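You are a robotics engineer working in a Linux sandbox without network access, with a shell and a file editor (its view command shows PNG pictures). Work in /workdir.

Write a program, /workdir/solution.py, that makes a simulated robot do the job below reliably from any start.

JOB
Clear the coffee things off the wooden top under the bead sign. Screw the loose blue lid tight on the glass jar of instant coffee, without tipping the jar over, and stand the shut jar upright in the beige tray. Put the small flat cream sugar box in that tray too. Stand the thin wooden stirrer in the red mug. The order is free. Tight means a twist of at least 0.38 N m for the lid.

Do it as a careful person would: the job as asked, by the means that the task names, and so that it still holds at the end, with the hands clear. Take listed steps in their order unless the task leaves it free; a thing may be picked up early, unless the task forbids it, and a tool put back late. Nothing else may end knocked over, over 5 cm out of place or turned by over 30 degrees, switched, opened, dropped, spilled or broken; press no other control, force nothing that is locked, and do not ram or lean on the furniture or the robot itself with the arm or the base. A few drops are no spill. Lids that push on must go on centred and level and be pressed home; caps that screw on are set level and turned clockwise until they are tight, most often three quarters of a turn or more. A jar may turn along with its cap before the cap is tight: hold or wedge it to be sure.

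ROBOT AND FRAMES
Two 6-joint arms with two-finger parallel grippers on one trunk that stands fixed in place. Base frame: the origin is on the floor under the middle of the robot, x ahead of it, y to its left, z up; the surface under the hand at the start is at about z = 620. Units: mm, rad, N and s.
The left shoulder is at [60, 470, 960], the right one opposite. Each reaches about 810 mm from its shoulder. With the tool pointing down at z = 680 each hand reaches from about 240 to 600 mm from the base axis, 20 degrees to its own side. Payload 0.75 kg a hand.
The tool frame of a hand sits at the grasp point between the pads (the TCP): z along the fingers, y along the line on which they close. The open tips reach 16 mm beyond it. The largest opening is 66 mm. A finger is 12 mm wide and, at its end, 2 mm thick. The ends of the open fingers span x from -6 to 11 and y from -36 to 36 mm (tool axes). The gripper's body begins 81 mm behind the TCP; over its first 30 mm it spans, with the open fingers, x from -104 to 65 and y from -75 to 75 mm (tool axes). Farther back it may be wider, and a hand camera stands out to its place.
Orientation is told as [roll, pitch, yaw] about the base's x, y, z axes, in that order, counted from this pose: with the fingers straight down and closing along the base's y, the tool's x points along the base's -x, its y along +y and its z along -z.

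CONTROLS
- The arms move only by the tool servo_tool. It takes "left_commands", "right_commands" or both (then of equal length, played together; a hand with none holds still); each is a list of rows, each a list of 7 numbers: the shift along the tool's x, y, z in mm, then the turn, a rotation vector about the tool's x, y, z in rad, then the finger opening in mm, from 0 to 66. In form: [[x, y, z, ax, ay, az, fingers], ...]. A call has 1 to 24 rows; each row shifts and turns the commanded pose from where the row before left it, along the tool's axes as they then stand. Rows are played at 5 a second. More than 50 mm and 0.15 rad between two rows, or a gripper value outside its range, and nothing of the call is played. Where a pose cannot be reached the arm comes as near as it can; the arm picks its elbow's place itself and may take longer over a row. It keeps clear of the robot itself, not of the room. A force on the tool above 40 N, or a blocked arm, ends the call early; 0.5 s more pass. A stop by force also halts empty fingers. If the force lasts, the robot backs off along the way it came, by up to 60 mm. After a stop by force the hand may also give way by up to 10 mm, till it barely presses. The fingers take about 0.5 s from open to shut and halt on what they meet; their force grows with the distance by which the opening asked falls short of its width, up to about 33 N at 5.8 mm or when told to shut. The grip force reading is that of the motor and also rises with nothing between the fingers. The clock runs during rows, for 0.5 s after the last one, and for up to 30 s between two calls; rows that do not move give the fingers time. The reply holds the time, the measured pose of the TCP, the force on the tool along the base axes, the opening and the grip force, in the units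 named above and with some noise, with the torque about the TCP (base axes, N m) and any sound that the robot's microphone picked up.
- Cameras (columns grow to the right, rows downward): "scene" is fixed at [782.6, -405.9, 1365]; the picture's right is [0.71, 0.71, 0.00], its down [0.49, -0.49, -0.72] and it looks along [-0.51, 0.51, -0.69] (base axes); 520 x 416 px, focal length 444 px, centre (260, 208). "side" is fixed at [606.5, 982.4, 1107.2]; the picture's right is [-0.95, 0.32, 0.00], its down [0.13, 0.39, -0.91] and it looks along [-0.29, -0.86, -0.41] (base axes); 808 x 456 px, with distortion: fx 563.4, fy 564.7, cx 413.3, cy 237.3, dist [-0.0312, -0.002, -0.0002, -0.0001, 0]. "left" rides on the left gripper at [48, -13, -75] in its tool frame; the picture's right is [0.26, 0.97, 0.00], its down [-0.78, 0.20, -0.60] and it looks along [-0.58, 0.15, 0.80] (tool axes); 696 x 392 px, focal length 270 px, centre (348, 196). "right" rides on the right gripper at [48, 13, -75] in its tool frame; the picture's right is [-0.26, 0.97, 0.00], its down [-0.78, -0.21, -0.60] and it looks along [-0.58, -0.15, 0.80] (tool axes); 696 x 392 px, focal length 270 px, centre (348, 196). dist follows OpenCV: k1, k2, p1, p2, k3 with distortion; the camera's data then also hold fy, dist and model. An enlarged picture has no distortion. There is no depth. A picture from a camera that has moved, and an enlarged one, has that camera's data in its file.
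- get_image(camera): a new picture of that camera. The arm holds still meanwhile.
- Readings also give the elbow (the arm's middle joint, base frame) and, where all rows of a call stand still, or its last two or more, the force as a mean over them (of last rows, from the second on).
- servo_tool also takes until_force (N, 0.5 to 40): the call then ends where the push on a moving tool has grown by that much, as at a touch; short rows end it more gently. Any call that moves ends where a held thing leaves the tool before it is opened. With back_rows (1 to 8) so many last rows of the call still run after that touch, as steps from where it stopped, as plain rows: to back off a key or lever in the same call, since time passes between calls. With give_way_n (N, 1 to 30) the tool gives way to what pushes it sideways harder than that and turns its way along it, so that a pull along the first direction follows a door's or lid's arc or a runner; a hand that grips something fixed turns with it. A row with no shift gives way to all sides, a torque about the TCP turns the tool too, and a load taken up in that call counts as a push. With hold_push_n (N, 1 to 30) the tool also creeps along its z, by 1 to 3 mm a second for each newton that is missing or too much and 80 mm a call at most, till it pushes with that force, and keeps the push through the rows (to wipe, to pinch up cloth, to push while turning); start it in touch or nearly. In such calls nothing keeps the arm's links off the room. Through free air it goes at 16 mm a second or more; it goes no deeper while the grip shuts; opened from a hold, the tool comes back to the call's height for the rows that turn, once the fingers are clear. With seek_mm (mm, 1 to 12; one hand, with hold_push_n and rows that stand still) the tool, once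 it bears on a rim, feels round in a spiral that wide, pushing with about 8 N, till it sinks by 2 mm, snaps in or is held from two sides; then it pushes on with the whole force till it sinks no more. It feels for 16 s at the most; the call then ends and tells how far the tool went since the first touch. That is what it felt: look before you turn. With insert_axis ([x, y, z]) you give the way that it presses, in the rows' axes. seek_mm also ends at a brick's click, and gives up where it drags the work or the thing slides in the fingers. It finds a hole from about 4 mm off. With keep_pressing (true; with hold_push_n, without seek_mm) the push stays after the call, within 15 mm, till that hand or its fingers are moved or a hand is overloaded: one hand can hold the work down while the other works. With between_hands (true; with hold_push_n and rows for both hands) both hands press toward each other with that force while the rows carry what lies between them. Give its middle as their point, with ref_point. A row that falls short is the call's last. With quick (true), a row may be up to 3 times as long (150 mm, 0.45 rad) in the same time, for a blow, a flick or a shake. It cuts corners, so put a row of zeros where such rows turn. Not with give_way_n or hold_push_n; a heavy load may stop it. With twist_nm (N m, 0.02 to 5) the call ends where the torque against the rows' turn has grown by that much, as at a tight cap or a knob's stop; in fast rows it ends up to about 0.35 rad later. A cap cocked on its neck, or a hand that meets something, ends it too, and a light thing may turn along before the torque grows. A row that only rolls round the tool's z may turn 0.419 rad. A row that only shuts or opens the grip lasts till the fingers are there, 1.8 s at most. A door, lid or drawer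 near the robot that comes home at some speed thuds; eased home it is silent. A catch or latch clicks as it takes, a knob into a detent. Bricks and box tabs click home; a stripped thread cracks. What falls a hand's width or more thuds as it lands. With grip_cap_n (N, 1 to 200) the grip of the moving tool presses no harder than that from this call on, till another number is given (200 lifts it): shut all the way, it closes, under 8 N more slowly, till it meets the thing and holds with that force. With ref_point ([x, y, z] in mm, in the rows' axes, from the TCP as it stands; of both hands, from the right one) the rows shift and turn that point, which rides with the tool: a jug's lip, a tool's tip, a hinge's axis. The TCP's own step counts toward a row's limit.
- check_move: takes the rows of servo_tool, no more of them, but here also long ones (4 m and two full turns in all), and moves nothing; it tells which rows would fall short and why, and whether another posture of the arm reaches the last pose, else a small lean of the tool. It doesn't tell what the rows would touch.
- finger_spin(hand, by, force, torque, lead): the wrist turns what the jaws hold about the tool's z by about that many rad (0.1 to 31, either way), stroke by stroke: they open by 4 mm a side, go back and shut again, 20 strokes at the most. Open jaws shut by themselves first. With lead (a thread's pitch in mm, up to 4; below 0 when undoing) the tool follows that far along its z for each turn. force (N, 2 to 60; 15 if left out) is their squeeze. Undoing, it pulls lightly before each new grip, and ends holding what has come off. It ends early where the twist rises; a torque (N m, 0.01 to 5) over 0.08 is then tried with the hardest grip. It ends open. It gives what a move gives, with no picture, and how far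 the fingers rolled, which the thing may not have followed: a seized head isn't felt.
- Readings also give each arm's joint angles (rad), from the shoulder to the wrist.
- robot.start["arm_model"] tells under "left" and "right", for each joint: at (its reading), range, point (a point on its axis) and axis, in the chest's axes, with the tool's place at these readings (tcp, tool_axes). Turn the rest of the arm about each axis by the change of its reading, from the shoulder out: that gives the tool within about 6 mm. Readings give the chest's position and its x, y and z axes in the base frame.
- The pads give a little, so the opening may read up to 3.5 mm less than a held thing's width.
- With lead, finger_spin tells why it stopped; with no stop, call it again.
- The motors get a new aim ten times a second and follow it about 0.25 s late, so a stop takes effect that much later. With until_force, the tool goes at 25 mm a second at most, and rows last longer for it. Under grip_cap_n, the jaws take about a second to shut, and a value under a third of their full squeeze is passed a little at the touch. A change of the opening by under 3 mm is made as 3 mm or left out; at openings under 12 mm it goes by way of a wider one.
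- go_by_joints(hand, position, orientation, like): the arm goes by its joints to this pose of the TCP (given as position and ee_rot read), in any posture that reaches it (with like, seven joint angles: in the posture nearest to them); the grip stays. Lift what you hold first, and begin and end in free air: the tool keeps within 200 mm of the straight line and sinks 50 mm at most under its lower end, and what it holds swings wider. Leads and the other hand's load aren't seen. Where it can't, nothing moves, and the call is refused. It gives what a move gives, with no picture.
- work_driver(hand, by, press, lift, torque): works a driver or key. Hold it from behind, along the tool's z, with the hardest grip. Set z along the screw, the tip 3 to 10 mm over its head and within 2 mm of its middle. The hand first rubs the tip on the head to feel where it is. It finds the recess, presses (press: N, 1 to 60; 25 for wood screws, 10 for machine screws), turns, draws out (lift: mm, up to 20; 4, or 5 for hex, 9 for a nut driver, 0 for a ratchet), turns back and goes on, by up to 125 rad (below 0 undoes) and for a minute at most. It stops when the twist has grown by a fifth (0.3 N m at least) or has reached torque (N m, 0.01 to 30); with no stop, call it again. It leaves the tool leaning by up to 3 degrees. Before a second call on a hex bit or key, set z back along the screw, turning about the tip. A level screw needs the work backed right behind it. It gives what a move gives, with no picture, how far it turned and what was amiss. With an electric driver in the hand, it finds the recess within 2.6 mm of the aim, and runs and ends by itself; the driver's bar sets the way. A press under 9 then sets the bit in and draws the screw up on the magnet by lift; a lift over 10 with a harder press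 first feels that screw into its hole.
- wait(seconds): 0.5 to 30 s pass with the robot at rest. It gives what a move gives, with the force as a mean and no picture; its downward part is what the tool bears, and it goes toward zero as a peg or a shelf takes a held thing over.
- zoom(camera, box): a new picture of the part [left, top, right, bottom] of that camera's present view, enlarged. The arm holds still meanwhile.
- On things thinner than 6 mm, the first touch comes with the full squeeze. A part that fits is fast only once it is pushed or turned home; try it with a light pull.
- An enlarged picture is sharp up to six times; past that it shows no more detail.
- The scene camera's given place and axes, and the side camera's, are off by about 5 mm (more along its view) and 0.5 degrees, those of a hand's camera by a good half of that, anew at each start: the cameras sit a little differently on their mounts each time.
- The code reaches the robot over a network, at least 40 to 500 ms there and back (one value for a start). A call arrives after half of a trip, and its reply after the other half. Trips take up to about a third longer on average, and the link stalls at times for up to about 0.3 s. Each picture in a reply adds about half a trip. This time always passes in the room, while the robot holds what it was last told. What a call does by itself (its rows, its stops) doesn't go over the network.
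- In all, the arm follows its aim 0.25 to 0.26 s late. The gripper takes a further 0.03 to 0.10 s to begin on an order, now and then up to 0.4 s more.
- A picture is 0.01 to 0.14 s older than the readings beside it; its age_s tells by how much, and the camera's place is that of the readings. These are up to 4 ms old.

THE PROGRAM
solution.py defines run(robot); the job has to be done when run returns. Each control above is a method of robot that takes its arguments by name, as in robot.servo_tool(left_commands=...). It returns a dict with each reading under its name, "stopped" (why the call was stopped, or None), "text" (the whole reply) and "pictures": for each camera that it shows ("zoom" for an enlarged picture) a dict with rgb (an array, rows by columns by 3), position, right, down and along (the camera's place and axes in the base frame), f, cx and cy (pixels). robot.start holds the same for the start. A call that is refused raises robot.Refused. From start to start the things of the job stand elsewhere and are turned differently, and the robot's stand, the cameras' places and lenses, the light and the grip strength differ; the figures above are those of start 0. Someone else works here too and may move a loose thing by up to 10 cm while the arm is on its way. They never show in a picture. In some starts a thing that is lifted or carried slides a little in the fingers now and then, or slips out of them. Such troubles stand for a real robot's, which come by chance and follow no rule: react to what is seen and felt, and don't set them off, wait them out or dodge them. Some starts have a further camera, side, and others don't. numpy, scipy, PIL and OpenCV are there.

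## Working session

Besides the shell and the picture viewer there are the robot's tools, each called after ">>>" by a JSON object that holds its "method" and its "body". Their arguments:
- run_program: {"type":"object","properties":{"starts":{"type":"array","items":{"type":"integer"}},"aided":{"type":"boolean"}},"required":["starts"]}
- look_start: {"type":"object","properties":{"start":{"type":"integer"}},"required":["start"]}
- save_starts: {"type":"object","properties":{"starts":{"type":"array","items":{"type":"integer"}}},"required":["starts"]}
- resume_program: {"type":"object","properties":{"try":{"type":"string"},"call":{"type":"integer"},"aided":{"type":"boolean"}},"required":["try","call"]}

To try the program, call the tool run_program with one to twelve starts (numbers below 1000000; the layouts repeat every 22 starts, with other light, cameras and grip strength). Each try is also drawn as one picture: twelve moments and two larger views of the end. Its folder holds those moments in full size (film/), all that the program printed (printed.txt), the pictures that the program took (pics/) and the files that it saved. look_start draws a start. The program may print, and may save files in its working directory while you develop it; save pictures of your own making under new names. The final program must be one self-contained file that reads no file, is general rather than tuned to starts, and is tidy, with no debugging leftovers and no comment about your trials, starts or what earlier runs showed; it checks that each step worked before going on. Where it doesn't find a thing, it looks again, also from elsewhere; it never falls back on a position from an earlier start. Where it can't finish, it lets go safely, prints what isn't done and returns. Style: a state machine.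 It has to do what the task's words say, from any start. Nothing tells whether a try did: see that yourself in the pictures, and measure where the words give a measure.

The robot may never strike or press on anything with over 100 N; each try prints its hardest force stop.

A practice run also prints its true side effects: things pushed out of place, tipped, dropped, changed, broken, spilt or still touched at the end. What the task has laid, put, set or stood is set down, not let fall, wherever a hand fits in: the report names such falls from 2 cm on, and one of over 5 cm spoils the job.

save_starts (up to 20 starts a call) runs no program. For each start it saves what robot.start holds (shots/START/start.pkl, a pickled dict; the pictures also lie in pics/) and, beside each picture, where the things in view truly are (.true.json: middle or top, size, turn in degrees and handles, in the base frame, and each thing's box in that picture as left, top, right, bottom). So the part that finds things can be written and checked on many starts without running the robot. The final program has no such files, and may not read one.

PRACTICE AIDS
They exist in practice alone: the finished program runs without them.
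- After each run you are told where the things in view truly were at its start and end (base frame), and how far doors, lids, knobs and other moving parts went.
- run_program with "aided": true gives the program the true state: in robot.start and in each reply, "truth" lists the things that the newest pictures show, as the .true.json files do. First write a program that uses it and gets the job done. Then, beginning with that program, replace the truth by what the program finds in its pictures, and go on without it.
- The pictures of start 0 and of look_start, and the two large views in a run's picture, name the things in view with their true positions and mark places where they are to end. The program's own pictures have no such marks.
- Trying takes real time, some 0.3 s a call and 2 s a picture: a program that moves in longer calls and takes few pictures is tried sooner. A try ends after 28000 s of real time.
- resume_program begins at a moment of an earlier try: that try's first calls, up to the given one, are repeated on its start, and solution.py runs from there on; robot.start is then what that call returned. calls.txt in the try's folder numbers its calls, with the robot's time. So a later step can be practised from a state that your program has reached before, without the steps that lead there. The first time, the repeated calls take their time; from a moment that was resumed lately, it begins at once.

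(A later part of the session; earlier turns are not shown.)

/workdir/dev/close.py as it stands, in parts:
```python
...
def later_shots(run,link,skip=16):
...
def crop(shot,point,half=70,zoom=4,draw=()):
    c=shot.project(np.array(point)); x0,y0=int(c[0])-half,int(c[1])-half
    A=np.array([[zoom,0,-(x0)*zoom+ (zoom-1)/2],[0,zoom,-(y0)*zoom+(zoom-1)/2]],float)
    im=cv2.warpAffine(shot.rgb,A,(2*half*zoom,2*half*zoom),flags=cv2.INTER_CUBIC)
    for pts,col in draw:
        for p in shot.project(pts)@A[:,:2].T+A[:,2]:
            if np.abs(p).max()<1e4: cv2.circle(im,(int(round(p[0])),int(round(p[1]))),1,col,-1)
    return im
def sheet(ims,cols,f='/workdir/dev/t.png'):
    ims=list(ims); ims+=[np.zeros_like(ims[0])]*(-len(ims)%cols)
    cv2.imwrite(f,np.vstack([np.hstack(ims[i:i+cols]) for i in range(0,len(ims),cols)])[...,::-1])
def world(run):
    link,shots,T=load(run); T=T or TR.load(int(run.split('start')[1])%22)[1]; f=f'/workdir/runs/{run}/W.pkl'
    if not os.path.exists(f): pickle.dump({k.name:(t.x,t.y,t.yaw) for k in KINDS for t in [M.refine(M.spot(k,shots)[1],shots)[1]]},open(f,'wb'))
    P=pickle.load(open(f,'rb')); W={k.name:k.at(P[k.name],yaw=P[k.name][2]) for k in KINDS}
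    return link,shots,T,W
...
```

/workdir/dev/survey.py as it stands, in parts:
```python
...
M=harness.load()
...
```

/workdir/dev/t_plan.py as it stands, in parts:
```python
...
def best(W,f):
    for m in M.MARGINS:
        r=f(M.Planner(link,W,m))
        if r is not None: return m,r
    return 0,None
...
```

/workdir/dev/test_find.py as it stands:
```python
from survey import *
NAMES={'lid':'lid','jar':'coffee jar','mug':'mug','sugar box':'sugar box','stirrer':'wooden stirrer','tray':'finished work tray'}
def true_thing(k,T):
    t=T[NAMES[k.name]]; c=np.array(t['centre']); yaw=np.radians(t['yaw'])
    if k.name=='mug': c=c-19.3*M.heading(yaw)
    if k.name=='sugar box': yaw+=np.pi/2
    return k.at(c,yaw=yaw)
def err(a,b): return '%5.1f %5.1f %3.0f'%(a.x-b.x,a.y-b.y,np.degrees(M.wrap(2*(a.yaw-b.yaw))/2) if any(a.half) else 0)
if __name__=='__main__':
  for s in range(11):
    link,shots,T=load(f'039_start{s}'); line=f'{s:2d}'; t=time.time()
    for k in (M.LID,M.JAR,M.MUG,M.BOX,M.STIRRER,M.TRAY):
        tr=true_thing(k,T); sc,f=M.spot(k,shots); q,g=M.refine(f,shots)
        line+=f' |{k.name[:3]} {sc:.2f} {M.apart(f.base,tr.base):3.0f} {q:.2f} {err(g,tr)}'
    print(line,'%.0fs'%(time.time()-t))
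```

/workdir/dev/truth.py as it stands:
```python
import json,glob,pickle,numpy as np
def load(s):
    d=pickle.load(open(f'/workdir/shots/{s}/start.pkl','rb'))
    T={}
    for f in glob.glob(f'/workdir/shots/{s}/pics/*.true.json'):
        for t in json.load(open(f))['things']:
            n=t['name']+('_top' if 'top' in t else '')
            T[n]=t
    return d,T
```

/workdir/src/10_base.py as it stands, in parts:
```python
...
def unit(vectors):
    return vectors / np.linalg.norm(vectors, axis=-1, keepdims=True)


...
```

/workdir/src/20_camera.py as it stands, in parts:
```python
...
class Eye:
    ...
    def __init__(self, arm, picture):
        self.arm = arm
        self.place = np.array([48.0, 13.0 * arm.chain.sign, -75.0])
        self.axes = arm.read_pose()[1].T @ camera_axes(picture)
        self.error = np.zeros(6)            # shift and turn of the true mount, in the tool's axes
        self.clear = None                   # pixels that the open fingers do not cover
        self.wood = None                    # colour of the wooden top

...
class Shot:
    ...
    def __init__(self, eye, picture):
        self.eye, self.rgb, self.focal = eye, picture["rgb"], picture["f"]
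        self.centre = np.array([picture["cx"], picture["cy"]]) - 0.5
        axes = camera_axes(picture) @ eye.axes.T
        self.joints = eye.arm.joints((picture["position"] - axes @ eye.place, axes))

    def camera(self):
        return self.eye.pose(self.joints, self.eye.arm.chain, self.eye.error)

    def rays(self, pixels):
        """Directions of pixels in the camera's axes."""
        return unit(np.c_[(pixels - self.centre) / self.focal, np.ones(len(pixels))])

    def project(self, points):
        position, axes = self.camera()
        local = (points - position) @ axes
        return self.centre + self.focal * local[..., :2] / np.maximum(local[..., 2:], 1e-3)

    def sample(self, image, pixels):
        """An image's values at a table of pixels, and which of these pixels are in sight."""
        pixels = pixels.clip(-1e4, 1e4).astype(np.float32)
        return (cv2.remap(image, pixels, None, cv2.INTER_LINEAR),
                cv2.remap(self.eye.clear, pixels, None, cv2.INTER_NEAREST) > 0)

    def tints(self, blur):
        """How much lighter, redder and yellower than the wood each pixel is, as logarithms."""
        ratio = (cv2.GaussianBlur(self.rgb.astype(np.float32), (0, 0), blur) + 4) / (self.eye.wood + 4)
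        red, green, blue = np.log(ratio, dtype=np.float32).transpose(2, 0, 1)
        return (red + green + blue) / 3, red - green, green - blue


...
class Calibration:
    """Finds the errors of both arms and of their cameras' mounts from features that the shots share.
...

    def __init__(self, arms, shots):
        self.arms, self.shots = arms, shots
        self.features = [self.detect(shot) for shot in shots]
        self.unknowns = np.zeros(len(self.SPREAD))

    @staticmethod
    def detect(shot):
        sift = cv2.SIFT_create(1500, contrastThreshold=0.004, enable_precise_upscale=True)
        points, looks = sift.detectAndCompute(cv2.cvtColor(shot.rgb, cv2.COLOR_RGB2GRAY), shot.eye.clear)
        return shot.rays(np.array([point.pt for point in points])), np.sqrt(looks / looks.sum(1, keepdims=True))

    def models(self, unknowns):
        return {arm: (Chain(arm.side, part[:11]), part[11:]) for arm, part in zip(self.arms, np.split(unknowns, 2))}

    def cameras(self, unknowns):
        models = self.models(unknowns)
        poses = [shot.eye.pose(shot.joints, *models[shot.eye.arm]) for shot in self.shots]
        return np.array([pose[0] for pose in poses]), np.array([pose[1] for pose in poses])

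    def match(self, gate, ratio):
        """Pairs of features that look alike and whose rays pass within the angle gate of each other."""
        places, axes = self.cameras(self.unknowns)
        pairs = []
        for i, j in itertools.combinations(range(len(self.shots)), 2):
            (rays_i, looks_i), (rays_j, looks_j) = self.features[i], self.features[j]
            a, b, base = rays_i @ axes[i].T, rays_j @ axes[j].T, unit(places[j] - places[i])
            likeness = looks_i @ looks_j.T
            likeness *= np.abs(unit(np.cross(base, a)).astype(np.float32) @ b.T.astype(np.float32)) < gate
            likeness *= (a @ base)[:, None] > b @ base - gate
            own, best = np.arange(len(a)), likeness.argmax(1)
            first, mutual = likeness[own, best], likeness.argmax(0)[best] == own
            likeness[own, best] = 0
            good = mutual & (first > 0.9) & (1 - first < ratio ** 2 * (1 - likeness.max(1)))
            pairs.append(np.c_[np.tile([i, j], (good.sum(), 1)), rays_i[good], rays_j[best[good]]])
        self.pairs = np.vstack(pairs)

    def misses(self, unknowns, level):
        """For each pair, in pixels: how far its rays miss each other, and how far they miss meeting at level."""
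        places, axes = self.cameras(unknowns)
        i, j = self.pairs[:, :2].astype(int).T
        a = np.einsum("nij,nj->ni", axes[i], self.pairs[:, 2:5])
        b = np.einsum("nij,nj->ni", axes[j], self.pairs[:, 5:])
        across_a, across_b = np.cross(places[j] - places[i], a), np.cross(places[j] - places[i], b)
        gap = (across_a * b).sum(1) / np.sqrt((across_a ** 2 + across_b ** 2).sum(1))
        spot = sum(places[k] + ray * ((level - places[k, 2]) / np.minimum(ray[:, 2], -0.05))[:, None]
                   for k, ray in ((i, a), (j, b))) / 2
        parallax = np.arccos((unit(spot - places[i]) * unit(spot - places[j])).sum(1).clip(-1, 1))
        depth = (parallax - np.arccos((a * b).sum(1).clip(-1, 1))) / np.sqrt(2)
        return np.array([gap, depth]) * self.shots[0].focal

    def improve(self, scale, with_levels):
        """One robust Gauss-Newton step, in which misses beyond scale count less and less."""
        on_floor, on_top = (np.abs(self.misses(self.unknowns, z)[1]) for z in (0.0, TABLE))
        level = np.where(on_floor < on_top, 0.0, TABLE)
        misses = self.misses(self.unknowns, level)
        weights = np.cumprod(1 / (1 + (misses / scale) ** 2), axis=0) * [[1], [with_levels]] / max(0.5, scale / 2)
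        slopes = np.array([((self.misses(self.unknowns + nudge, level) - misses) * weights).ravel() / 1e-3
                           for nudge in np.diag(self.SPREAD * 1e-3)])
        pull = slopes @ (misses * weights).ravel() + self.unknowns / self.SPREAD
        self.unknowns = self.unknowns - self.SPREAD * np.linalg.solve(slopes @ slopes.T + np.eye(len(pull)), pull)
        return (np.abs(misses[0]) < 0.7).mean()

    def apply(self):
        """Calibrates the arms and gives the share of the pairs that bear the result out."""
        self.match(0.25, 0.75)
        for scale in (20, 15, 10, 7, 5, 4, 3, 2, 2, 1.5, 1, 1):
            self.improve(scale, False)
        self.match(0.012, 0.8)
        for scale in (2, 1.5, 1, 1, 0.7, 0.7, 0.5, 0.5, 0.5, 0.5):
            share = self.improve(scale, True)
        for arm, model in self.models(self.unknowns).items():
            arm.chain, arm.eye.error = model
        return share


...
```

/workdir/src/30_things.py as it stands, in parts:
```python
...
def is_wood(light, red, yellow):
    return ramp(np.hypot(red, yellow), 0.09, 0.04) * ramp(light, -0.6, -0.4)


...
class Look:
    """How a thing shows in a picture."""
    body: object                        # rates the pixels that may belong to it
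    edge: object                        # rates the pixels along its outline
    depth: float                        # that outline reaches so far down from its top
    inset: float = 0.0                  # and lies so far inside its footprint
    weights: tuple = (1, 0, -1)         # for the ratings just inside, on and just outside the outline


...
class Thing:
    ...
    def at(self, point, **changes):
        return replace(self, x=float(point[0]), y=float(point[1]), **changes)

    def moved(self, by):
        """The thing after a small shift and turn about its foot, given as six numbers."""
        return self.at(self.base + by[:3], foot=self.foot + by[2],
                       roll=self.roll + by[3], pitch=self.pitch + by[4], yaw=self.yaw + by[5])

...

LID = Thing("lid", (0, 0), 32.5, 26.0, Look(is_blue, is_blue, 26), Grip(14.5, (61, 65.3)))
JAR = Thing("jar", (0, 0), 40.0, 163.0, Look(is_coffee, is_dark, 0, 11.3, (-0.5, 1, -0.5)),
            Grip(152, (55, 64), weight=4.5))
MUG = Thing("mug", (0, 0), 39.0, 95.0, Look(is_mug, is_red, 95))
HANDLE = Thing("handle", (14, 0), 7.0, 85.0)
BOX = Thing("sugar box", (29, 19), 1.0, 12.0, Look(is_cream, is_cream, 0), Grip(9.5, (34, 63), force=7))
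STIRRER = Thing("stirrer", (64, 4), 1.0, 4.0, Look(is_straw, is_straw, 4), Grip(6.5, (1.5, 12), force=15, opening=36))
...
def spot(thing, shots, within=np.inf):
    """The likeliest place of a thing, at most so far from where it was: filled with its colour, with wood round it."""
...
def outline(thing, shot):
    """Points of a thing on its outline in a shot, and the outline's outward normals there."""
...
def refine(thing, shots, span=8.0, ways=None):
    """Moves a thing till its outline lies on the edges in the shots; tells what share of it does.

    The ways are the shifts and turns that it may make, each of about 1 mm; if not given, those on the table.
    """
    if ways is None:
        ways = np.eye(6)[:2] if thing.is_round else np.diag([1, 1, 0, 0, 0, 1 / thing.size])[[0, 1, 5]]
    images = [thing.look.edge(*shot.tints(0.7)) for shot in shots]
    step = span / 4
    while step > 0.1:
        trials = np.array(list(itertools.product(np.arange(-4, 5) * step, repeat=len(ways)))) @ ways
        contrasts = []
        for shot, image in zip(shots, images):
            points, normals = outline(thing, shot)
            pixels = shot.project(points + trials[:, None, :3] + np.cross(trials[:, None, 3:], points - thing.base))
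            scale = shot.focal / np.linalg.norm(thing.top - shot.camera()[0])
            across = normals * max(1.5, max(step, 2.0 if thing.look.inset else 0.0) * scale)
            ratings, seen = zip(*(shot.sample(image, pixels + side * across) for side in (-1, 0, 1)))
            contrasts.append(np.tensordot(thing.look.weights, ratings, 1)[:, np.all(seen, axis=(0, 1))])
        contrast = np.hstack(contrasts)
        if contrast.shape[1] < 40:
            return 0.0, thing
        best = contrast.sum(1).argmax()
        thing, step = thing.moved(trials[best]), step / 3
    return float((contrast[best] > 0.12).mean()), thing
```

```bash
cd /workdir/dev; python3 - <<'EOF'
import truth, numpy as np
for s in list(range(12)):
    d,T=truth.load(s)
    print(s,[ (n[:5],T[n]['centre'][2],T[n]['size']) for n in ('lid','sugar box','coffee jar') if n in T], d['chest position'], np.array(d['chest axes'])[2], d['pictures']['left']['f'], d['pictures']['right']['f'])
EOF
cat > t_ov.py <<'EOF'
from close import *
ims=[]
for s in (4,3):
    run=f'040_start{s}'; link,shots,T,W=world(run); L=[sh for i,sh in later_shots(run,link)]
    for sh in L[2:]:
        k=min(W.values(),key=lambda t:np.linalg.norm(sh.project(t.top)-[348,90])+(1e3 if t.name in('mug','tray') else 0))
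        q,g=M.refine(k,[sh],12)
        ims.append(crop(sh,k.top,half=84,zoom=2,draw=[(M.outline(k,sh)[0][::3],(255,0,0)),(M.outline(g,sh)[0][::3],(0,255,0))]))
sheet(ims,4)
EOF
python3 t_ov.py
```

```text
0 [('lid', 633.0, [66.0, 65.0, 26.0]), ('sugar', 626.0, [40.0, 60.0, 12.0]), ('coffe', 701.0, [80.0, 80.0, 163.0])] [0.0, 0.0, 959.9] [0. 0. 1.] 270.2 270.2
1 [('lid', 633.0, [66.0, 65.0, 26.0]), ('sugar', 626.0, [40.0, 60.0, 12.0]), ('coffe', 701.0, [80.0, 80.0, 163.0])] [0.1, -0.0, 960.0] [0. 0. 1.] 270.2 270.2
2 [('lid', 633.0, [66.0, 65.0, 26.0]), ('sugar', 626.0, [40.0, 60.0, 12.0]), ('coffe', 701.0, [80.0, 80.0, 163.0])] [-0.2, -0.1, 960.2] [0. 0. 1.] 270.2 270.2
3 [('lid', 633.0, [66.0, 65.0, 26.0]), ('sugar', 626.0, [40.0, 60.0, 12.0]), ('coffe', 701.0, [80.0, 80.0, 163.0])] [-0.0, -0.0, 960.0] [0. 0. 1.] 270.2 270.2
4 [('lid', 633.0, [66.0, 65.0, 26.0]), ('sugar', 626.0, [40.0, 60.0, 12.0]), ('coffe', 701.0, [80.0, 80.0, 163.0])] [0.0, -0.1, 959.9] [0. 0. 1.] 270.2 270.2
5 [('lid', 633.0, [66.0, 65.0, 26.0]), ('sugar', 626.0, [40.0, 60.0, 12.0]), ('coffe', 701.0, [80.0, 80.0, 163.0])] [-0.2, -0.1, 959.8] [0. 0. 1.] 270.2 270.2
6 [('lid', 633.0, [66.0, 65.0, 26.0]), ('sugar', 626.0, [40.0, 60.0, 12.0]), ('coffe', 701.0, [80.0, 80.0, 163.0])] [0.1, 0.1, 960.0] [0. 0. 1.] 270.2 270.2
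7 [('lid', 633.0, [66.0, 65.0, 26.0]), ('sugar', 626.0, [40.0, 60.0, 12.0]), ('coffe', 701.0, [80.0, 80.0, 163.0])] [0.1, 0.1, 960.2] [0. 0. 1.] 270.2 270.2
8 [('lid', 633.0, [66.0, 65.0, 26.0]), ('sugar', 626.0, [40.0, 60.0, 12.0]), ('coffe', 701.0, [80.0, 80.0, 163.0])] [-0.0, 0.1, 960.1] [0. 0. 1.] 270.2 270.2
9 [('lid', 633.0, [66.0, 65.0, 26.0]), ('sugar', 626.0, [40.0, 60.0, 12.0]), ('coffe', 701.0, [80.0, 80.0, 163.0])] [-0.0, -0.0, 960.1] [0. 0. 1.] 270.2 270.2
10 [('lid', 633.0, [66.0, 65.0, 26.0]), ('sugar', 626.0, [40.0, 60.0, 12.0]), ('coffe', 701.0, [80.0, 80.0, 163.0])] [0.1, -0.2, 960.2] [0. 0. 1.] 270.2 270.2
11 [('lid', 633.0, [66.0, 65.0, 26.0]), ('sugar', 626.0, [40.0, 60.0, 12.0]), ('coffe', 701.0, [80.0, 80.0, 163.0])] [-0.1, -0.0, 960.1] [0. 0. 1.] 270.2 270.2
```

View /workdir/dev/t.png

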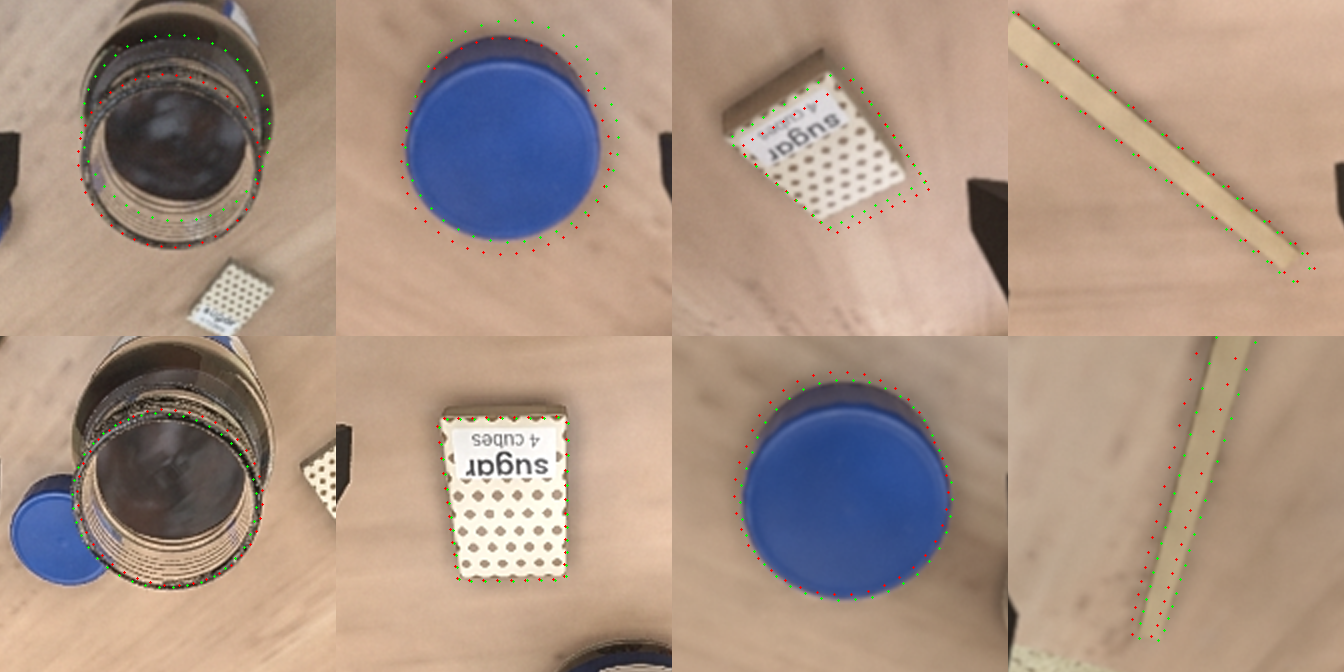

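```bash
cd /workdir/dev; cat > t_cal4.py <<'EOF'
from close import *
import sys
def tri(C):
    places,axes=C.cameras(C.unknowns); i,j=C.pairs[:,:2].astype(int).T
    a=np.einsum('nij,nj->ni',axes[i],C.pairs[:,2:5]); b=np.einsum('nij,nj->ni',axes[j],C.pairs[:,5:]); d=places[j]-places[i]
    ab=(a*b).sum(1); s=((d*a).sum(1)-ab*(d*b).sum(1))/(1-ab**2); return places[i]+a*s[:,None],i,j
for run in ('039_start4','040_start4','040_start3'):
    link,shots,T=load(run); C=M.Calibration(link.arms,shots); C.unknowns=pickle.load(open(f'../runs/{run}/cal.pkl','rb')); C.match(.012,.8)
    print(run); print((C.unknowns/C.SPREAD).reshape(2,-1).round(1))
    P,i,j=tri(C); g=np.abs(C.misses(C.unknowns,620.)[0])<.7
    for nm,m in (('LL',(i%2==0)&(j%2==0)),('RR',(i%2==1)&(j%2==1)),('LR',i%2!=j%2)):
        z=P[g&m,2]; print(nm,'top',np.histogram(z,np.arange(596,645,3))[0],'floor',np.histogram(z,np.arange(-80,81,16))[0])
EOF
python3 t_cal4.py
```

```text
039_start4
[[-0.   2.1 -1.1  0.6  0.1  0.7 -0.1 -0.  -0.5 -0.1 -1.5  0.3  1.1 -1.4 -0.4  0.6 -0.2]
 [-0.6  1.1 -0.5  0.5 -0.1  0.5  0.1  0.  -0.4  0.1  0.5  1.2  0.   0.2 -0.3 -0.5  0.1]]
LL top [ 2  3  0  1  2  6 11 10 12 24 27 21 21 10  1  3] floor [  2   7  17  76 991 702  48  15   6   5]
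RR top [ 2  4  5  5 12 36 43 31 54 83 45 14 13  7  8  8] floor [  8  15  25  76 678 234  42  16   8   1]
LR top [ 1  0  0  1  1  5 17 10  5  3  6  6  0  1  0  3] floor [  1   1   2   4 334 274   2   2   3   1]
040_start4
[[-0.   1.6 -0.9  0.6  0.1  0.7 -0.1 -0.3 -1.3  0.  -1.3  0.4  0.5 -1.1 -0.6  0.4 -0.1]
 [-0.6  0.9 -0.4  0.5 -0.1  0.5  0.1  0.3 -1.6  0.3  0.5  1.3  0.1  0.5 -0.2 -0.6  0.1]]
LL top [ 1  1  2  6  3 13 10  6 17 14 18 10  7  4 10  5] floor [  4   8  19 104 996 544  63  20   7   4]
RR top [  2   6   7   6  22  41  34  49 109  59  22   6   5   8   2   7] floor [ 13  21  48 115 648 184  29  12   4   2]
LR top [0 1 1 0 7 6 7 5 5 3 1 3 0 0 2 1] floor [  1   0   3   4 287 249   0   1   0   2]
040_start3
[[ 1.7  0.6  0.8 -1.4 -0.9 -1.4 -0.4  0.   0.4  0.5 -1.1 -0.6  1.3  0.5  1.1 -1.   0.1]
 [-1.  -1.9  0.9  0.7  1.7  0.1  0.4 -0.  -0.6  0.2  0.  -0.4  0.   1.2 -0.9  0.1 -0. ]]
LL top [  1   2   3   7  11  14  25 268 231  32  61  22  30  14  13   7] floor [  4   8  10  33 310 275  37  19   8   1]
RR top [ 2  0  0  1  2  3  6 25 52 43 23 14 19 12  7  3] floor [  11   21   54  173 1158 1041  118   47   16   13]
LR top [ 0  0  1  0  0  0  0 10 10 10  3 14  7  0  2  0] floor [  0   1   0   1 111 106   1   0   0   1]
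```

```bash
cd /workdir; python3 - <<'EOF'
s=open('src/20_camera.py').read()
a=s.index('    def __init__(self, arms, shots):'); b=s.index('    def models(')
s=s[:a]+'''    def __init__(self, arms, shots):
        self.arms, self.shots = arms, shots
        self.features = [self.detect(shot) for shot in shots]
        self.unknowns = np.zeros(len(self.SPREAD))
        self.pairs = None                   # for each match: its two shots, its two rays and its likely height

    @staticmethod
    def detect(shot):
        """Rays and looks of the strongest features on the wood and of those elsewhere, under their likely heights."""
        sift = cv2.SIFT_create(contrastThreshold=0.003, enable_precise_upscale=True)
        points, looks = sift.detectAndCompute(cv2.cvtColor(shot.rgb, cv2.COLOR_RGB2GRAY), shot.eye.clear)
        pixels, looks = np.array([point.pt for point in points]), np.sqrt(looks / looks.sum(1, keepdims=True))
        wood = cv2.erode((is_wood(*shot.tints(2.0)) > 0.3).astype(np.uint8), np.ones((9, 9), np.uint8))
        order = np.argsort([-point.response for point in points])
        on_wood = wood[pixels[order, 1].astype(int), pixels[order, 0].astype(int)] > 0
        groups = {TABLE: order[on_wood][:1000], 0.0: order[~on_wood][:1000]}
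        return {level: (shot.rays(pixels[group]), looks[group]) for level, group in groups.items() if len(group) > 1}

'''+s[b:]
s=s.replace('''        for i, j in itertools.combinations(range(len(self.shots)), 2):
            (rays_i, looks_i), (rays_j, looks_j) = self.features[i], self.features[j]
''','''        for (i, j), level in itertools.product(itertools.combinations(range(len(self.shots)), 2), (TABLE, 0.0)):
            if level not in self.features[i] or level not in self.features[j]:
                continue
            (rays_i, looks_i), (rays_j, looks_j) = self.features[i][level], self.features[j][level]
''')
s=s.replace("rays_i[good], rays_j[best[good]]])","rays_i[good], rays_j[best[good]],\n                               np.full(good.sum(), level)])")
s=s.replace('''    def misses(self, unknowns, level):
        """For each pair, in pixels: how far its rays miss each other, and how far they miss meeting at level."""''','''    def misses(self, unknowns):
        """For each pair, in pixels: how far its rays miss each other, and how far they miss its likely height."""''')
s=s.replace("i, j = self.pairs[:, :2].astype(int).T\n","(i, j), level = self.pairs[:, :2].astype(int).T, self.pairs[:, 8]\n").replace("self.pairs[:, 5:])","self.pairs[:, 5:8])")
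s=s.replace('''        on_floor, on_top = (np.abs(self.misses(self.unknowns, z)[1]) for z in (0.0, TABLE))
        level = np.where(on_floor < on_top, 0.0, TABLE)
        misses = self.misses(self.unknowns, level)''','''        misses = self.misses(self.unknowns)''').replace("self.misses(self.unknowns + nudge, level)","self.misses(self.unknowns + nudge)")
s=s.replace("for scale in (2, 1.5, 1, 1, 0.7, 0.7, 0.5, 0.5, 0.5, 0.5):","for scale in (4, 3, 2, 1.5, 1, 1, 0.7, 0.7, 0.5, 0.5, 0.5, 0.5):")
open('src/20_camera.py','w').write(s)
EOF
cd dev; sed -i 's/C.misses(C.unknowns,620.)/C.misses(C.unknowns)/; s/C.pairs\[:,5:\]/C.pairs[:,5:8]/; s/m in ((/m in ((/; s/z=P\[g&m,2\]/z=P[g\&m\&((C.pairs[:,8]>1)|(P[:,2]<300)),2]/' t_cal4.py; rm ../runs/0{39,40}*/{cal,W}.pkl 2>/dev/null; python3 t_cal4.py
cat > t_fit.py <<'EOF'
from close import *
import sys
for s in range(6):
    run=f'040_start{s}'; link,shots,T,W=world(run); L=[sh for i,sh in later_shots(run,link)]
    line='    close:'
    for sh in L[2:]:
        c,ax=sh.camera(); k=min(W.values(),key=lambda t:np.linalg.norm(sh.project(t.top)-[348,90])+(1e3 if t.name in('mug','tray') else 0))
        q,g=M.refine(k,[sh],12); line+=f' |{sh.eye.arm.side[0]} {k.name[:3]} {q:.2f} {err(g,k)}'
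        if k.name!='stirrer':
            d=M.unit(k.top-c); d=d/d[2]; q,h=M.refine(g,[sh],8,np.array([[1,0,0,0,0,0],[0,1,0,0,0,0],[*d,0,0,0]])); line+=' z%+.1f %.2f'%(h.foot-620,q)
    print(line)
EOF
python3 t_fit.py | grep close
```

```text
039_start4 pairs 10793 share 0.84 t 7.1
    left [-8.7 12.7 -6.3 23.2  3.1 26.9] [ 0.1  0.7 -0.5] [-11.   1.] [ 1.1  2.3 -4. ] [-2.6  2.6 -0.7]
    right [-3.7  7.7 -3.7 18.7 -4.5 21. ] [-0.1 -0.7  0.4] [-6. -1.] [3.5 0.3 0.3] [-1.1 -2.2  0.4]
039_start4
[[-0.4  1.6 -0.8  0.6  0.1  0.7  0.   0.2 -0.2 -0.1 -1.5  0.4  0.8 -1.3 -0.5  0.5 -0.1]
 [-0.2  1.  -0.5  0.5 -0.1  0.5 -0.  -0.2  0.1  0.1 -0.9  1.2  0.1  0.1 -0.2 -0.4  0.1]]
LL top [  4   2   9  15  33  71 134 532 565 164  68  36  20   8   9   9] floor [  3   2  12  62 769 614  40   9   4   6]
RR top [ 11  17  17  21  44  84 220 659 662 172  60  42  19   9  19   0] floor [ 10   6  19  39 356 387  46  11   8   0]
LR top [  1   4   5   4  12  16  59 524 508  59   5   7   4   3   2   3] floor [  2   0   0   2 259 217   1   3   1   2]
040_start4 pairs 10650 share 0.83 t 7.3
    left [-8.2 12.1 -7.4 23.3  4.2 26.8] [ 0.1  0.5 -1.3] [-10.   0.] [ 1.1  2.3 -4.5] [-2.7  2.4 -0.8]
    right [-4.5  5.9 -4.2 19.  -2.3 20.7] [-0.1 -0.5 -0.6] [-6. -0.] [3.4 0.1 0.3] [-1.3 -2.4  0.4]
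040_start4
[[-0.4  1.5 -0.9  0.6  0.1  0.7  0.   0.2 -0.4 -0.  -1.4  0.4  0.8 -1.5 -0.5  0.5 -0.2]
 [-0.2  0.7 -0.5  0.5 -0.1  0.5 -0.  -0.2 -0.2  0.1 -0.8  1.1  0.   0.1 -0.3 -0.5  0.1]]
LL top [  4   8  10  19  39  53 124 533 529 144  53  33  21  17  11   4] floor [  5   4   9  52 755 591  55  14   4   1]
RR top [ 11   9   6  20  32  62 189 716 692 206  81  37  21  13   4   7] floor [ 14  19  29  59 252 400  35   5   3   2]
LR top [  2   4   2   3   9  16  67 501 536  54  17   6   2   3   1   1] floor [  0   0   1   1 230 216   0   0   2   1]
040_start3 pairs 10611 share 0.84 t 7.2
    left [ 31.5   5.9   5.9 -54.3 -36.3 -57.8] [-1.2  1.6  1.4] [-8. -3.] [-1.6  4.1  1.3] [ 5.8 -4.8  0.4]
    right [-18.4  -0.7  -5.8  27.4  70.4   3.7] [ 1.2 -1.6 -2.4] [-2. -3.] [-0.4  0.   1.8] [-4.8 -0.2  0. ]
040_start3
[[ 1.6  0.7  0.7 -1.4 -0.9 -1.4 -0.4  0.5  0.5  0.4 -1.2 -0.5  1.4  0.4  1.2 -1.   0.1]
 [-0.9 -0.1 -0.7  0.7  1.8  0.1  0.4 -0.5 -0.8  0.5 -0.2 -0.1  0.   0.6 -1.  -0.   0. ]]
LL top [  6   6  16  16  39  68 152 718 749 124  52  32  26  12   8   5] floor [  3  10   7  31 280 249  34  20   6   3]
RR top [ 12  13  20  26  45  85 222 800 841 212  66  40  17   9   8   6] floor [  5  15  46 212 670 873  85  30  11   6]
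LR top [  5   4   6   6   6  17  38 236 232  38  13   8   3   4   2   2] floor [ 1  1  0  1 91 70  0  2  0  1]
    close: |l jar 0.76  -0.2   2.2   0 z-2.0 0.81 |l lid 0.63  -1.4   0.4   0 z-4.9 1.00 |l sug 0.73  -1.9  -1.2  -1 z-5.3 0.91 |r sti 1.00  -1.0   0.2   0
    close: |l jar 0.89  -0.3   0.7   0 z-2.2 0.97 |r lid 0.57  -1.8   0.4   0 z-4.9 0.99 |r sug 0.82   0.7   0.6   0 z-4.9 0.97 |r sti 1.00   0.0   0.6   0
    close: |l jar 0.53 -10.8  15.6   0 z-0.9 0.55 |l sug 0.98   0.1   0.0   0 z-3.1 0.99 |r lid 0.61  -2.2   0.3   0 z-5.1 1.00 |r sti 0.95   1.3   2.2   0
    close: |l jar 0.39  -9.9  10.2   0 z-8.7 0.77 |l sug 0.87  -0.7  -0.4   0 z-5.1 1.00 |r lid 0.57  -1.7   1.9   0 z-4.7 0.97 |r sti 1.00   3.2   0.2  -0
    close: |l jar 0.62  -0.2   2.4   0 z-4.2 0.88 |r lid 0.54  -1.2   0.0   0 z-5.8 1.00 |r sug 0.95   0.6   2.2   0 z-3.6 0.98 |r sti 1.00   0.6  -0.4  -0
    close: |l jar 0.69  -0.4   0.2   0 z-1.3 0.71 |l sug 0.95   0.6  -2.9   0 z-3.1 0.99 |r lid 0.56  -1.6  -0.7   0 z-5.3 0.97 |r sti 0.76   0.4   5.0  -1
```

```bash
cd /workdir; python3 - <<'EOF'
s=open('src/30_things.py').read()
s=s.replace('''    weights: tuple = (1, 0, -1)         # for the ratings just inside, on and just outside the outline
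''','''    line: float = 0.0                   # width of the outline where it is a line, as that of glass is
''').replace("Look(is_coffee, is_dark, 0, 11.3, (-0.5, 1, -0.5)),\n            Grip","Look(is_coffee, is_dark, 0, 11.3, 2.0), Grip")
s=s.replace("max(1.5, max(step, 2.0 if thing.look.inset else 0.0) * scale)","max(1.5, max(step, thing.look.line) * scale)")
s=s.replace('''            ratings, seen = zip(*(shot.sample(image, pixels + side * across) for side in (-1, 0, 1)))
            contrasts.append(np.tensordot(thing.look.weights, ratings, 1)[:, np.all(seen, axis=(0, 1))])
''','''            (inner, on, outer), seen = zip(*(shot.sample(image, pixels + side * across) for side in (-1, 0, 1)))
            contrast = np.minimum(on - np.maximum(inner, outer), 0.4) if thing.look.line else inner - outer
            contrasts.append(contrast[:, np.all(seen, axis=(0, 1))])
''')
s=s.replace("step = span / 4\n","step = span / 6\n").replace("np.arange(-4, 5) * step, repeat=len(ways)","np.arange(-reach, reach + 1) * step, repeat=len(ways)").replace("    step = span / 6\n","    step, reach = span / 6, 6\n").replace("thing, step = thing.moved(trials[best]), step / 3","thing, step, reach = thing.moved(trials[best]), step / 3, 3")
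open('src/30_things.py','w').write(s)
EOF
cd dev; cat > t_fit.py <<'EOF'
from close import *
import sys
D=[]
for s in range(6):
    run=f'040_start{s}'; link,shots,T,W=world(run); L=[sh for i,sh in later_shots(run,link)]
    for sh in L[2:]:
        c,ax=sh.camera(); k=min(W.values(),key=lambda t:np.linalg.norm(sh.project(t.top)-[348,90])+(1e3 if t.name in('mug','tray') else 0))
        D.append((k,sh,shots))
for name,opts in (('jar',[(0,11.3),(0,11.8),(0,12.2)]),('lid',[(26,0),(26,.9),(24,.6)]),('sugar box',[(0,0),(0,.7)])):
  for depth,inset in opts:
    line=f'{name[:3]} {depth} {inset}:'
    for k,sh,shots in D:
        if k.name!=name: continue
        k=M.replace(k,look=M.replace(k.look,depth=depth,inset=inset)); qs,k=M.refine(k,shots,10)
        c,ax=sh.camera(); q,g=M.refine(k,[sh],10); f=M.unit((k.top-c)*[1,1,0]); e=g.base-k.base
        d=M.unit(k.top-c); d=d/d[2]; q2,h=M.refine(g,[sh],6,np.array([[1,0,0,0,0,0],[0,1,0,0,0,0],[*d,0,0,0]]))
        line+=' | %.2f %.2f a%+.1f s%+.1f z%+.1f'%(qs,q,e@f,np.cross(f,e)[2],h.foot-620)
    print(line)
EOF
python3 t_fit.py
```

```text
jar 0 11.3: | 0.12 0.60 a-1.9 s+2.2 z-2.0 | 0.05 0.09 a+6.8 s-10.3 z-0.4 | 0.11 0.41 a-3.5 s+3.9 z-4.3 | 0.18 0.65 a+1.1 s-1.3 z-0.3 | 0.01 0.06 a+5.5 s+1.4 z-3.7 | 0.01 0.55 a-9.8 s+3.9 z-2.7
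jar 0 11.8: | 0.17 0.72 a-1.9 s+1.8 z+0.7 | 0.20 0.83 a-0.5 s-0.5 z+0.3 | 0.12 0.57 a-3.2 s+4.3 z-1.4 | 0.02 0.02 a+10.4 s-1.3 z+3.3 | 0.01 0.09 a+5.3 s+1.8 z-0.4 | 0.19 0.54 a-0.7 s+0.6 z+1.0
jar 0 12.2: | 0.16 0.27 a-10.4 s+2.0 z-2.3 | 0.25 0.72 a-0.9 s-0.6 z+2.8 | 0.03 0.63 a-14.2 s-0.9 z+0.9 | 0.02 0.01 a+10.4 s-1.8 z+5.7 | 0.01 0.10 a+5.4 s+1.2 z+1.0 | 0.08 0.41 a+5.4 s-4.8 z+3.0
lid 26 0: | 0.83 0.62 a-0.3 s-1.5 z-4.9 | 0.75 0.56 a-1.4 s+1.3 z-5.0 | 0.86 0.60 a-1.6 s+1.6 z-5.0 | 0.72 0.57 a-0.6 s+2.4 z-4.6 | 0.88 0.54 a-1.0 s+0.9 z-6.0 | 0.89 0.55 a-1.5 s+0.9 z-5.4
lid 26 0.9: | 0.81 1.00 a-0.2 s-0.4 z-0.6 | 0.74 0.98 a-0.2 s+0.4 z-0.7 | 0.86 1.00 a-0.7 s+0.6 z-0.7 | 0.71 0.97 a+0.5 s+1.8 z-0.2 | 0.89 1.00 a-0.2 s-0.3 z-1.3 | 0.87 0.97 a-0.8 s-0.2 z-0.9
lid 24 0.6: | 0.81 1.00 a-0.2 s-0.4 z-1.7 | 0.74 0.95 a-0.5 s+0.3 z-1.7 | 0.86 1.00 a-0.8 s+0.7 z-1.4 | 0.69 0.97 a+0.6 s+2.0 z-1.7 | 0.88 1.00 a-0.4 s-0.2 z-2.4 | 0.83 0.90 a-1.1 s-0.2 z-2.1
sug 0 0: | 0.99 0.74 a-0.8 s+0.8 z-5.6 | 1.00 0.79 a+0.8 s+0.5 z-4.6 | 0.98 0.98 a+0.0 s+0.2 z-3.0 | 0.99 0.86 a-0.3 s+0.5 z-5.0 | 0.99 0.95 a+2.3 s-0.2 z-4.0 | 0.98 0.94 a+2.6 s-1.0 z-3.4
sug 0 0.7: | 1.00 0.91 a-1.2 s-0.4 z-2.3 | 1.00 0.96 a+1.1 s+0.2 z-1.3 | 0.98 0.99 a-0.7 s+0.3 z+0.6 | 0.99 1.00 a-0.1 s+0.5 z-0.2 | 0.99 0.97 a+1.8 s-0.5 z-0.3 | 0.98 1.00 a+2.5 s-0.9 z+0.8
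```

```bash
cd /workdir; python3 - <<'EOF'
s=open('src/30_things.py').read()
s=s.replace("Look(is_blue, is_blue, 26)","Look(is_blue, is_blue, 26, 1.0)").replace("0, 11.3, 2.0)","0, 11.8, 2.0)").replace("Look(is_cream, is_cream, 0)","Look(is_cream, is_cream, 0, 0.8)")
s=s.replace("    step, reach = span / 6, 6\n","    reach = 10 if len(ways) < 3 else 6\n    step = span / reach\n")
open('src/30_things.py','w').write(s)
EOF
cd dev; cat > t_fit.py <<'EOF'
from close import *
import sys
for s in range(6):
    run=f'040_start{s}'; link,shots,T,W=world(run); L=[sh for i,sh in later_shots(run,link)]; sh=L[2]
    sc,k=M.spot(M.JAR,shots); line=f'{s} {sc:.2f}'
    q,g=M.refine(k,[sh],14); line+=f' close {q:.2f} {err(g,k)}'
    d=M.unit(k.top-sh.camera()[0]); d=d/d[2]; q2,h=M.refine(g,[sh],6,np.array([[1,0,0,0,0,0],[0,1,0,0,0,0],[*d,0,0,0]])); line+=' z%+.1f'%(h.foot-620)
    line+=' survey@close %.2f '%M.refine(g,shots,1)[0]+err(M.refine(g,shots,3)[1],g)
    line+=' wrong: '+' '.join('%.2f'%M.refine(k.at(k.base+o),[sh],14)[0] for o in ([30,0,0],[-30,0,0],[0,30,0],[0,-30,0],[22,22,0],[-22,22,0]))
    print(line)
EOF
python3 t_fit.py
```

```text
Traceback (most recent call last):
  File "/workdir/dev/t_fit.py", line 8, in <module>
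    line+=' survey@close %.2f '%M.refine(g,shots,1)[0]+err(M.refine(g,shots,3)[1],g)
                                ~~~~~~~~^^^^^^^^^^^
  File "main.py", line 703, in refine
    return float((contrast[best] > 0.12).mean()), thing
                  ^^^^^^^^
UnboundLocalError: cannot access local variable 'contrast' where it is not associated with a value
```

```bash
cd /workdir/dev; sed -i 's/M.refine(g,shots,1)/M.refine(g,shots,1.5)/' t_fit.py; python3 t_fit.py
```

```text
0 0.52 close 0.72   0.3  -1.2   0 z+0.8 survey@close 0.17   0.9  -2.4   0 wrong: 0.00 0.01 0.01 0.00 0.01 0.03
1 0.64 close 0.83  -0.3  -2.0   0 z+0.3 survey@close 0.22   0.9  -0.3   0 wrong: 0.05 0.12 0.02 0.08 0.02 0.02
2 0.63 close 0.60  -1.9   1.6   0 z-1.4 survey@close 0.07  -0.9   2.1   0 wrong: 0.00 0.01 0.10 0.03 0.01 0.10
3 0.67 close 0.65   1.1   2.2   0 z-1.4 survey@close 0.21   0.3   0.3   0 wrong: 0.01 0.06 0.05 0.03 0.04 0.23
4 0.65 close 0.65  -1.4  -1.7   0 z-0.9 survey@close 0.07   0.3  -2.1   0 wrong: 0.04 0.01 0.00 0.09 0.00 0.28
5 0.57 close 0.55  -2.5   1.4   0 z+1.0 survey@close 0.17   0.0  -0.9   0 wrong: 0.01 0.04 0.00 0.08 0.01 0.19
```

```bash
cd /workdir
cat runs/021_start0/solution.py | head -60; echo -------; cat runs/038_start0/solution.py; cat runs/038_start0/printed.txt | tail -30
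```

```text
import sys; sys.path.insert(0,'/workdir/dev')
from arm import *
def run(robot):
    h=Hand(robot,'left',OFF[0,'left']); h.g=0.
    jar=np.array([256,176,783.]); U=upright(h.h,jar); R=upright(h.h,jar,roll=2.3)
    h.sync(h.pose()[0]+[0,0,30],h.pose()[1])
    mouth=np.array([0.1,-.9,22.5])
    def at(c,tilt,e,low):
        Rt=U@Rx(tilt)@U.T@R; return c+U@[0,e,low-30*np.sin(tilt)]-Rt@mouth,Rt
    h.go(*at(jar,0,0,-40))
    for err in ([0,0],[2,0],[-2,0],[0,2],[0,-2],[3,2],[-3,-2],[3,-2],[-3,2]):
        c=jar+U@[*err,0]; print('err',err)
        h.settle(*at(c,.25,7,-3),tol=(1,1,1.5),n=4)
        h.follow([at(c,.25,7,z) for z in (0,3,5)],learn=False)
        h.follow([at(c,.25,7-11*t,5) for t in np.linspace(0,1,6)]+[at(c,.25*(1-t),-4,5+2*t) for t in np.linspace(0,1,8)],learn=False); brief(h,' lv')
        h.follow([at(c,0,e,z) for e,z in ((-2,8),(0,10),(0,12))],learn=False); brief(h,' dn'); lidtruth(robot,h)
        h.go(*at(jar,0,0,-12),step=8)
-------
import sys; sys.path.insert(0,'/workdir/dev')
from arm import *
Hand.src='035_start0'
def run(robot):
    h=Hand(robot,'left',OFF[0,'left']); g=Hand(robot,'right',OFF[0,'right'])
    c=np.array([358,108,0.]); R=upright(h.h,c,roll=2.7); a=1.35
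    h.load=-5; h.go(h.pose()[0]+[0,0,12],h.pose()[1],step=4); h.go(c+[0,0,795],R@Rz(a),step=15); h.load=0; h.go(c+[0,0,783.5],R@Rz(a),step=3,learn=False)
    u=h.u.copy(); u[5]=0
    def cmd(a,l,z): q=ik(h.h,c+[0,0,z],R@Rz(a)); h.load=l; return fk(h.h,q-h.off+u+h.press(q))
    h.play([cmd(a,l,783) for l in (6,12)],hold=1)
    t=lidtruth(robot,h)
    jar=np.array(t['coffee jar']['centre'])*[1,1,0]; Rg=upright('right',jar,lean=1.35); ax=Rg[:,2]*[1,1,0]; ax/=np.linalg.norm(ax)
    def at(s,z): return jar+[0,0,z]-ax*s-Rg[:,2]*16,Rg
    def tip(): p,R=g.pose(); x=p+16*R[:,2]-jar; return 's %.1f lat %.1f z %.1f q2 %.3f'%(-x@ax,np.cross(ax,x)[2],x[2],g.q()[1])
    g.sync(jar+[0,0,900]-ax*200,upright('right',jar,lean=.3))
    g.go(*at(90,830)); g.go(*at(50,756))
    g.settle(*at(30,756),tol=(1,1,2)); brief(g,tip())
    g.go(*at(2,755),step=5,learn=False); brief(g,tip()); lidtruth(robot,h)
    g.go(*at(2,749),step=2,learn=False); brief(g,tip()); ug=g.u.copy()
    def gcmd(l,f):
        q=ik(g.h,*at(2,749),g.q()); p,_,P,A=fk(g.h,q,True)
        return fk(g.h,q-g.off+ug+np.cross(A,p+16*Rg[:,2]-P)@((np.array([0,0,-l])+f*ax)/1e3)/g.K)
    for tw,l,f in ((.4,12,3),(.5,12,3),(.5,18,5),(.6,18,5),(.7,18,5)):
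        z=h.pose()[0][2]; a=2.7-h.q()[5]
        h.play([cmd(a,l_,z) for l_ in (0,10,20)],hold=1)
        g.play([gcmd(l*k,f*k) for k in (0,.3,.6,1)],hold=2); brief(g,tip())
        h.play([cmd(a+da,20,z) for da in np.arange(1,17)*.012],twist_nm=tw)
        print(tw,h.pose()[0].round(1),'da %.3f'%(2.7-h.q()[5]-a),'e6 %.3f'%(h.q()-h.off-ik(h.h,*h.cmd))[5],h.r['left_force'],h.r['left_ft_torque'],h.r['right_force'],(h.r['stopped'] or '')[:20],end=''); t=lidtruth(robot,h)
        g.r=h.r
        if h.r['stopped']: g.cmd=pose(g.r,g.h)
    peek(robot,c+[0,-20,760.],w=60)
      ('lid', [357.0, 109.0, 774.0], -2.0, 0) ('jar', [357.0, 109.0, 701.0], -134.0, 0)
s 30.4 lat -1.1 z 755.2 q2 0.988 [336.9  67.6 758.8] [0.449 0.866] q6 -0.00 F [5.5, 11.0, -11.6] T [-0.41, 0.17, -0.03] 66.1 
s 3.4 lat 1.9 z 753.7 q2 1.033 [346.7  92.9 757.3] [0.44 0.87] q6 0.00 F [-12.8, -26.8, 15.6] T [0.31, -0.1, 0.25] 66.1 
      ('lid', [358.0, 110.0, 774.0], -2.0, 0) ('jar', [357.0, 110.0, 702.0], -134.0, 0)
s 0.2 lat 0.6 z 754.4 q2 1.044 [349.3  95.2 757.7] [0.444 0.872] q6 0.01 F [-15.0, -29.4, 20.3] T [-0.32, 0.42, 0.34] 66.1 
s -0.8 lat 0.6 z 754.2 q2 1.038 [349.8  96.1 757.8] [0.441 0.87 ] q6 0.01 F [-9.9, -18.9, 25.3] T [0.82, -0.09, 0.37] 66.1 
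0.4 [358.5 113.  782.9] da 0.158 e6 0.034 [-6.4, 8.7, 25.7] [-0.39, -0.45, 0.52] [-9.7, -14.4, 24.1]       ('lid', [360.0, 113.0, 774.0], -10.0, 1) ('jar', [359.0, 112.0, 702.0], -136.0, 1)
s -1.1 lat 1.5 z 753.9 q2 1.042 [349.1  96.7 757.4] [0.444 0.87 ] q6 0.02 F [0.0, -0.5, 1.0] T [-0.35, 0.26, 0.0] 66.1 stopped in row 6 (right hand): the force on the tool passed its limit at 40 N (the readings are from after the stop); the commanded pose is now the measured one stops so far: 1, the hardest at 40 N stopped in row 6 (right hand): the force on the tool passed its limit at 40 N (the readings are from after the stop); the commanded pose is now the measured one
0.5 [358.4 114.1 783.5] da 0.180 e6 0.012 [-0.1, 1.9, 3.7] [0.25, 0.05, 0.18] [-1.1, 1.0, -1.2]       ('lid', [360.0, 114.0, 774.0], -20.0, 1) ('jar', [359.0, 113.0, 702.0], -146.0, 1)
s -1.9 lat 1.0 z 753.4 q2 1.031 [349.9  97.4 757.3] [0.44  0.865] q6 0.00 F [-8.1, -11.6, 23.1] T [0.78, -0.27, -0.12] 66.1  stops so far: 1, the hardest at 40 N
0.5 [359.4 113.3 783.2] da 0.088 e6 0.000 [4.9, -4.4, 2.6] [-0.03, 0.12, 0.0] [-0.4, 0.5, -0.6] stopped in row 12 (l      ('lid', [361.0, 113.0, 774.0], -24.0, 1) ('jar', [359.0, 112.0, 702.0], -148.0, 2)
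s -1.7 lat 1.4 z 752.6 q2 1.035 [349.5  97.3 756.5] [0.44  0.865] q6 0.00 F [-9.7, -17.0, 23.9] T [0.71, -0.29, -0.04] 66.1  stops so far: 1, the hardest at 40 N
0.6 [358.1 113.1 782.5] da 0.139 e6 0.053 [3.0, -0.7, 19.5] [0.18, 0.06, 0.78] [-9.1, -13.5, 23.3]       ('lid', [359.0, 113.0, 774.0], -32.0, 1) ('jar', [358.0, 112.0, 702.0], -149.0, 1)
s -2.1 lat 1.8 z 752.4 q2 1.035 [349.3  97.8 756.3] [0.442 0.864] q6 0.00 F [-10.8, -16.2, 24.8] T [0.63, -0.37, -0.16] 66.1  stops so far: 1, the hardest at 40 N
0.7 [358.2 114.  782.6] da 0.077 e6 0.000 [4.1, -4.0, 2.8] [-0.18, 0.28, 0.02] [-0.4, -0.9, 0.3] stopped in row 13 (l      ('lid', [360.0, 113.0, 774.0], -36.0, 1) ('jar', [359.0, 113.0, 702.0], -149.0, 1)
```

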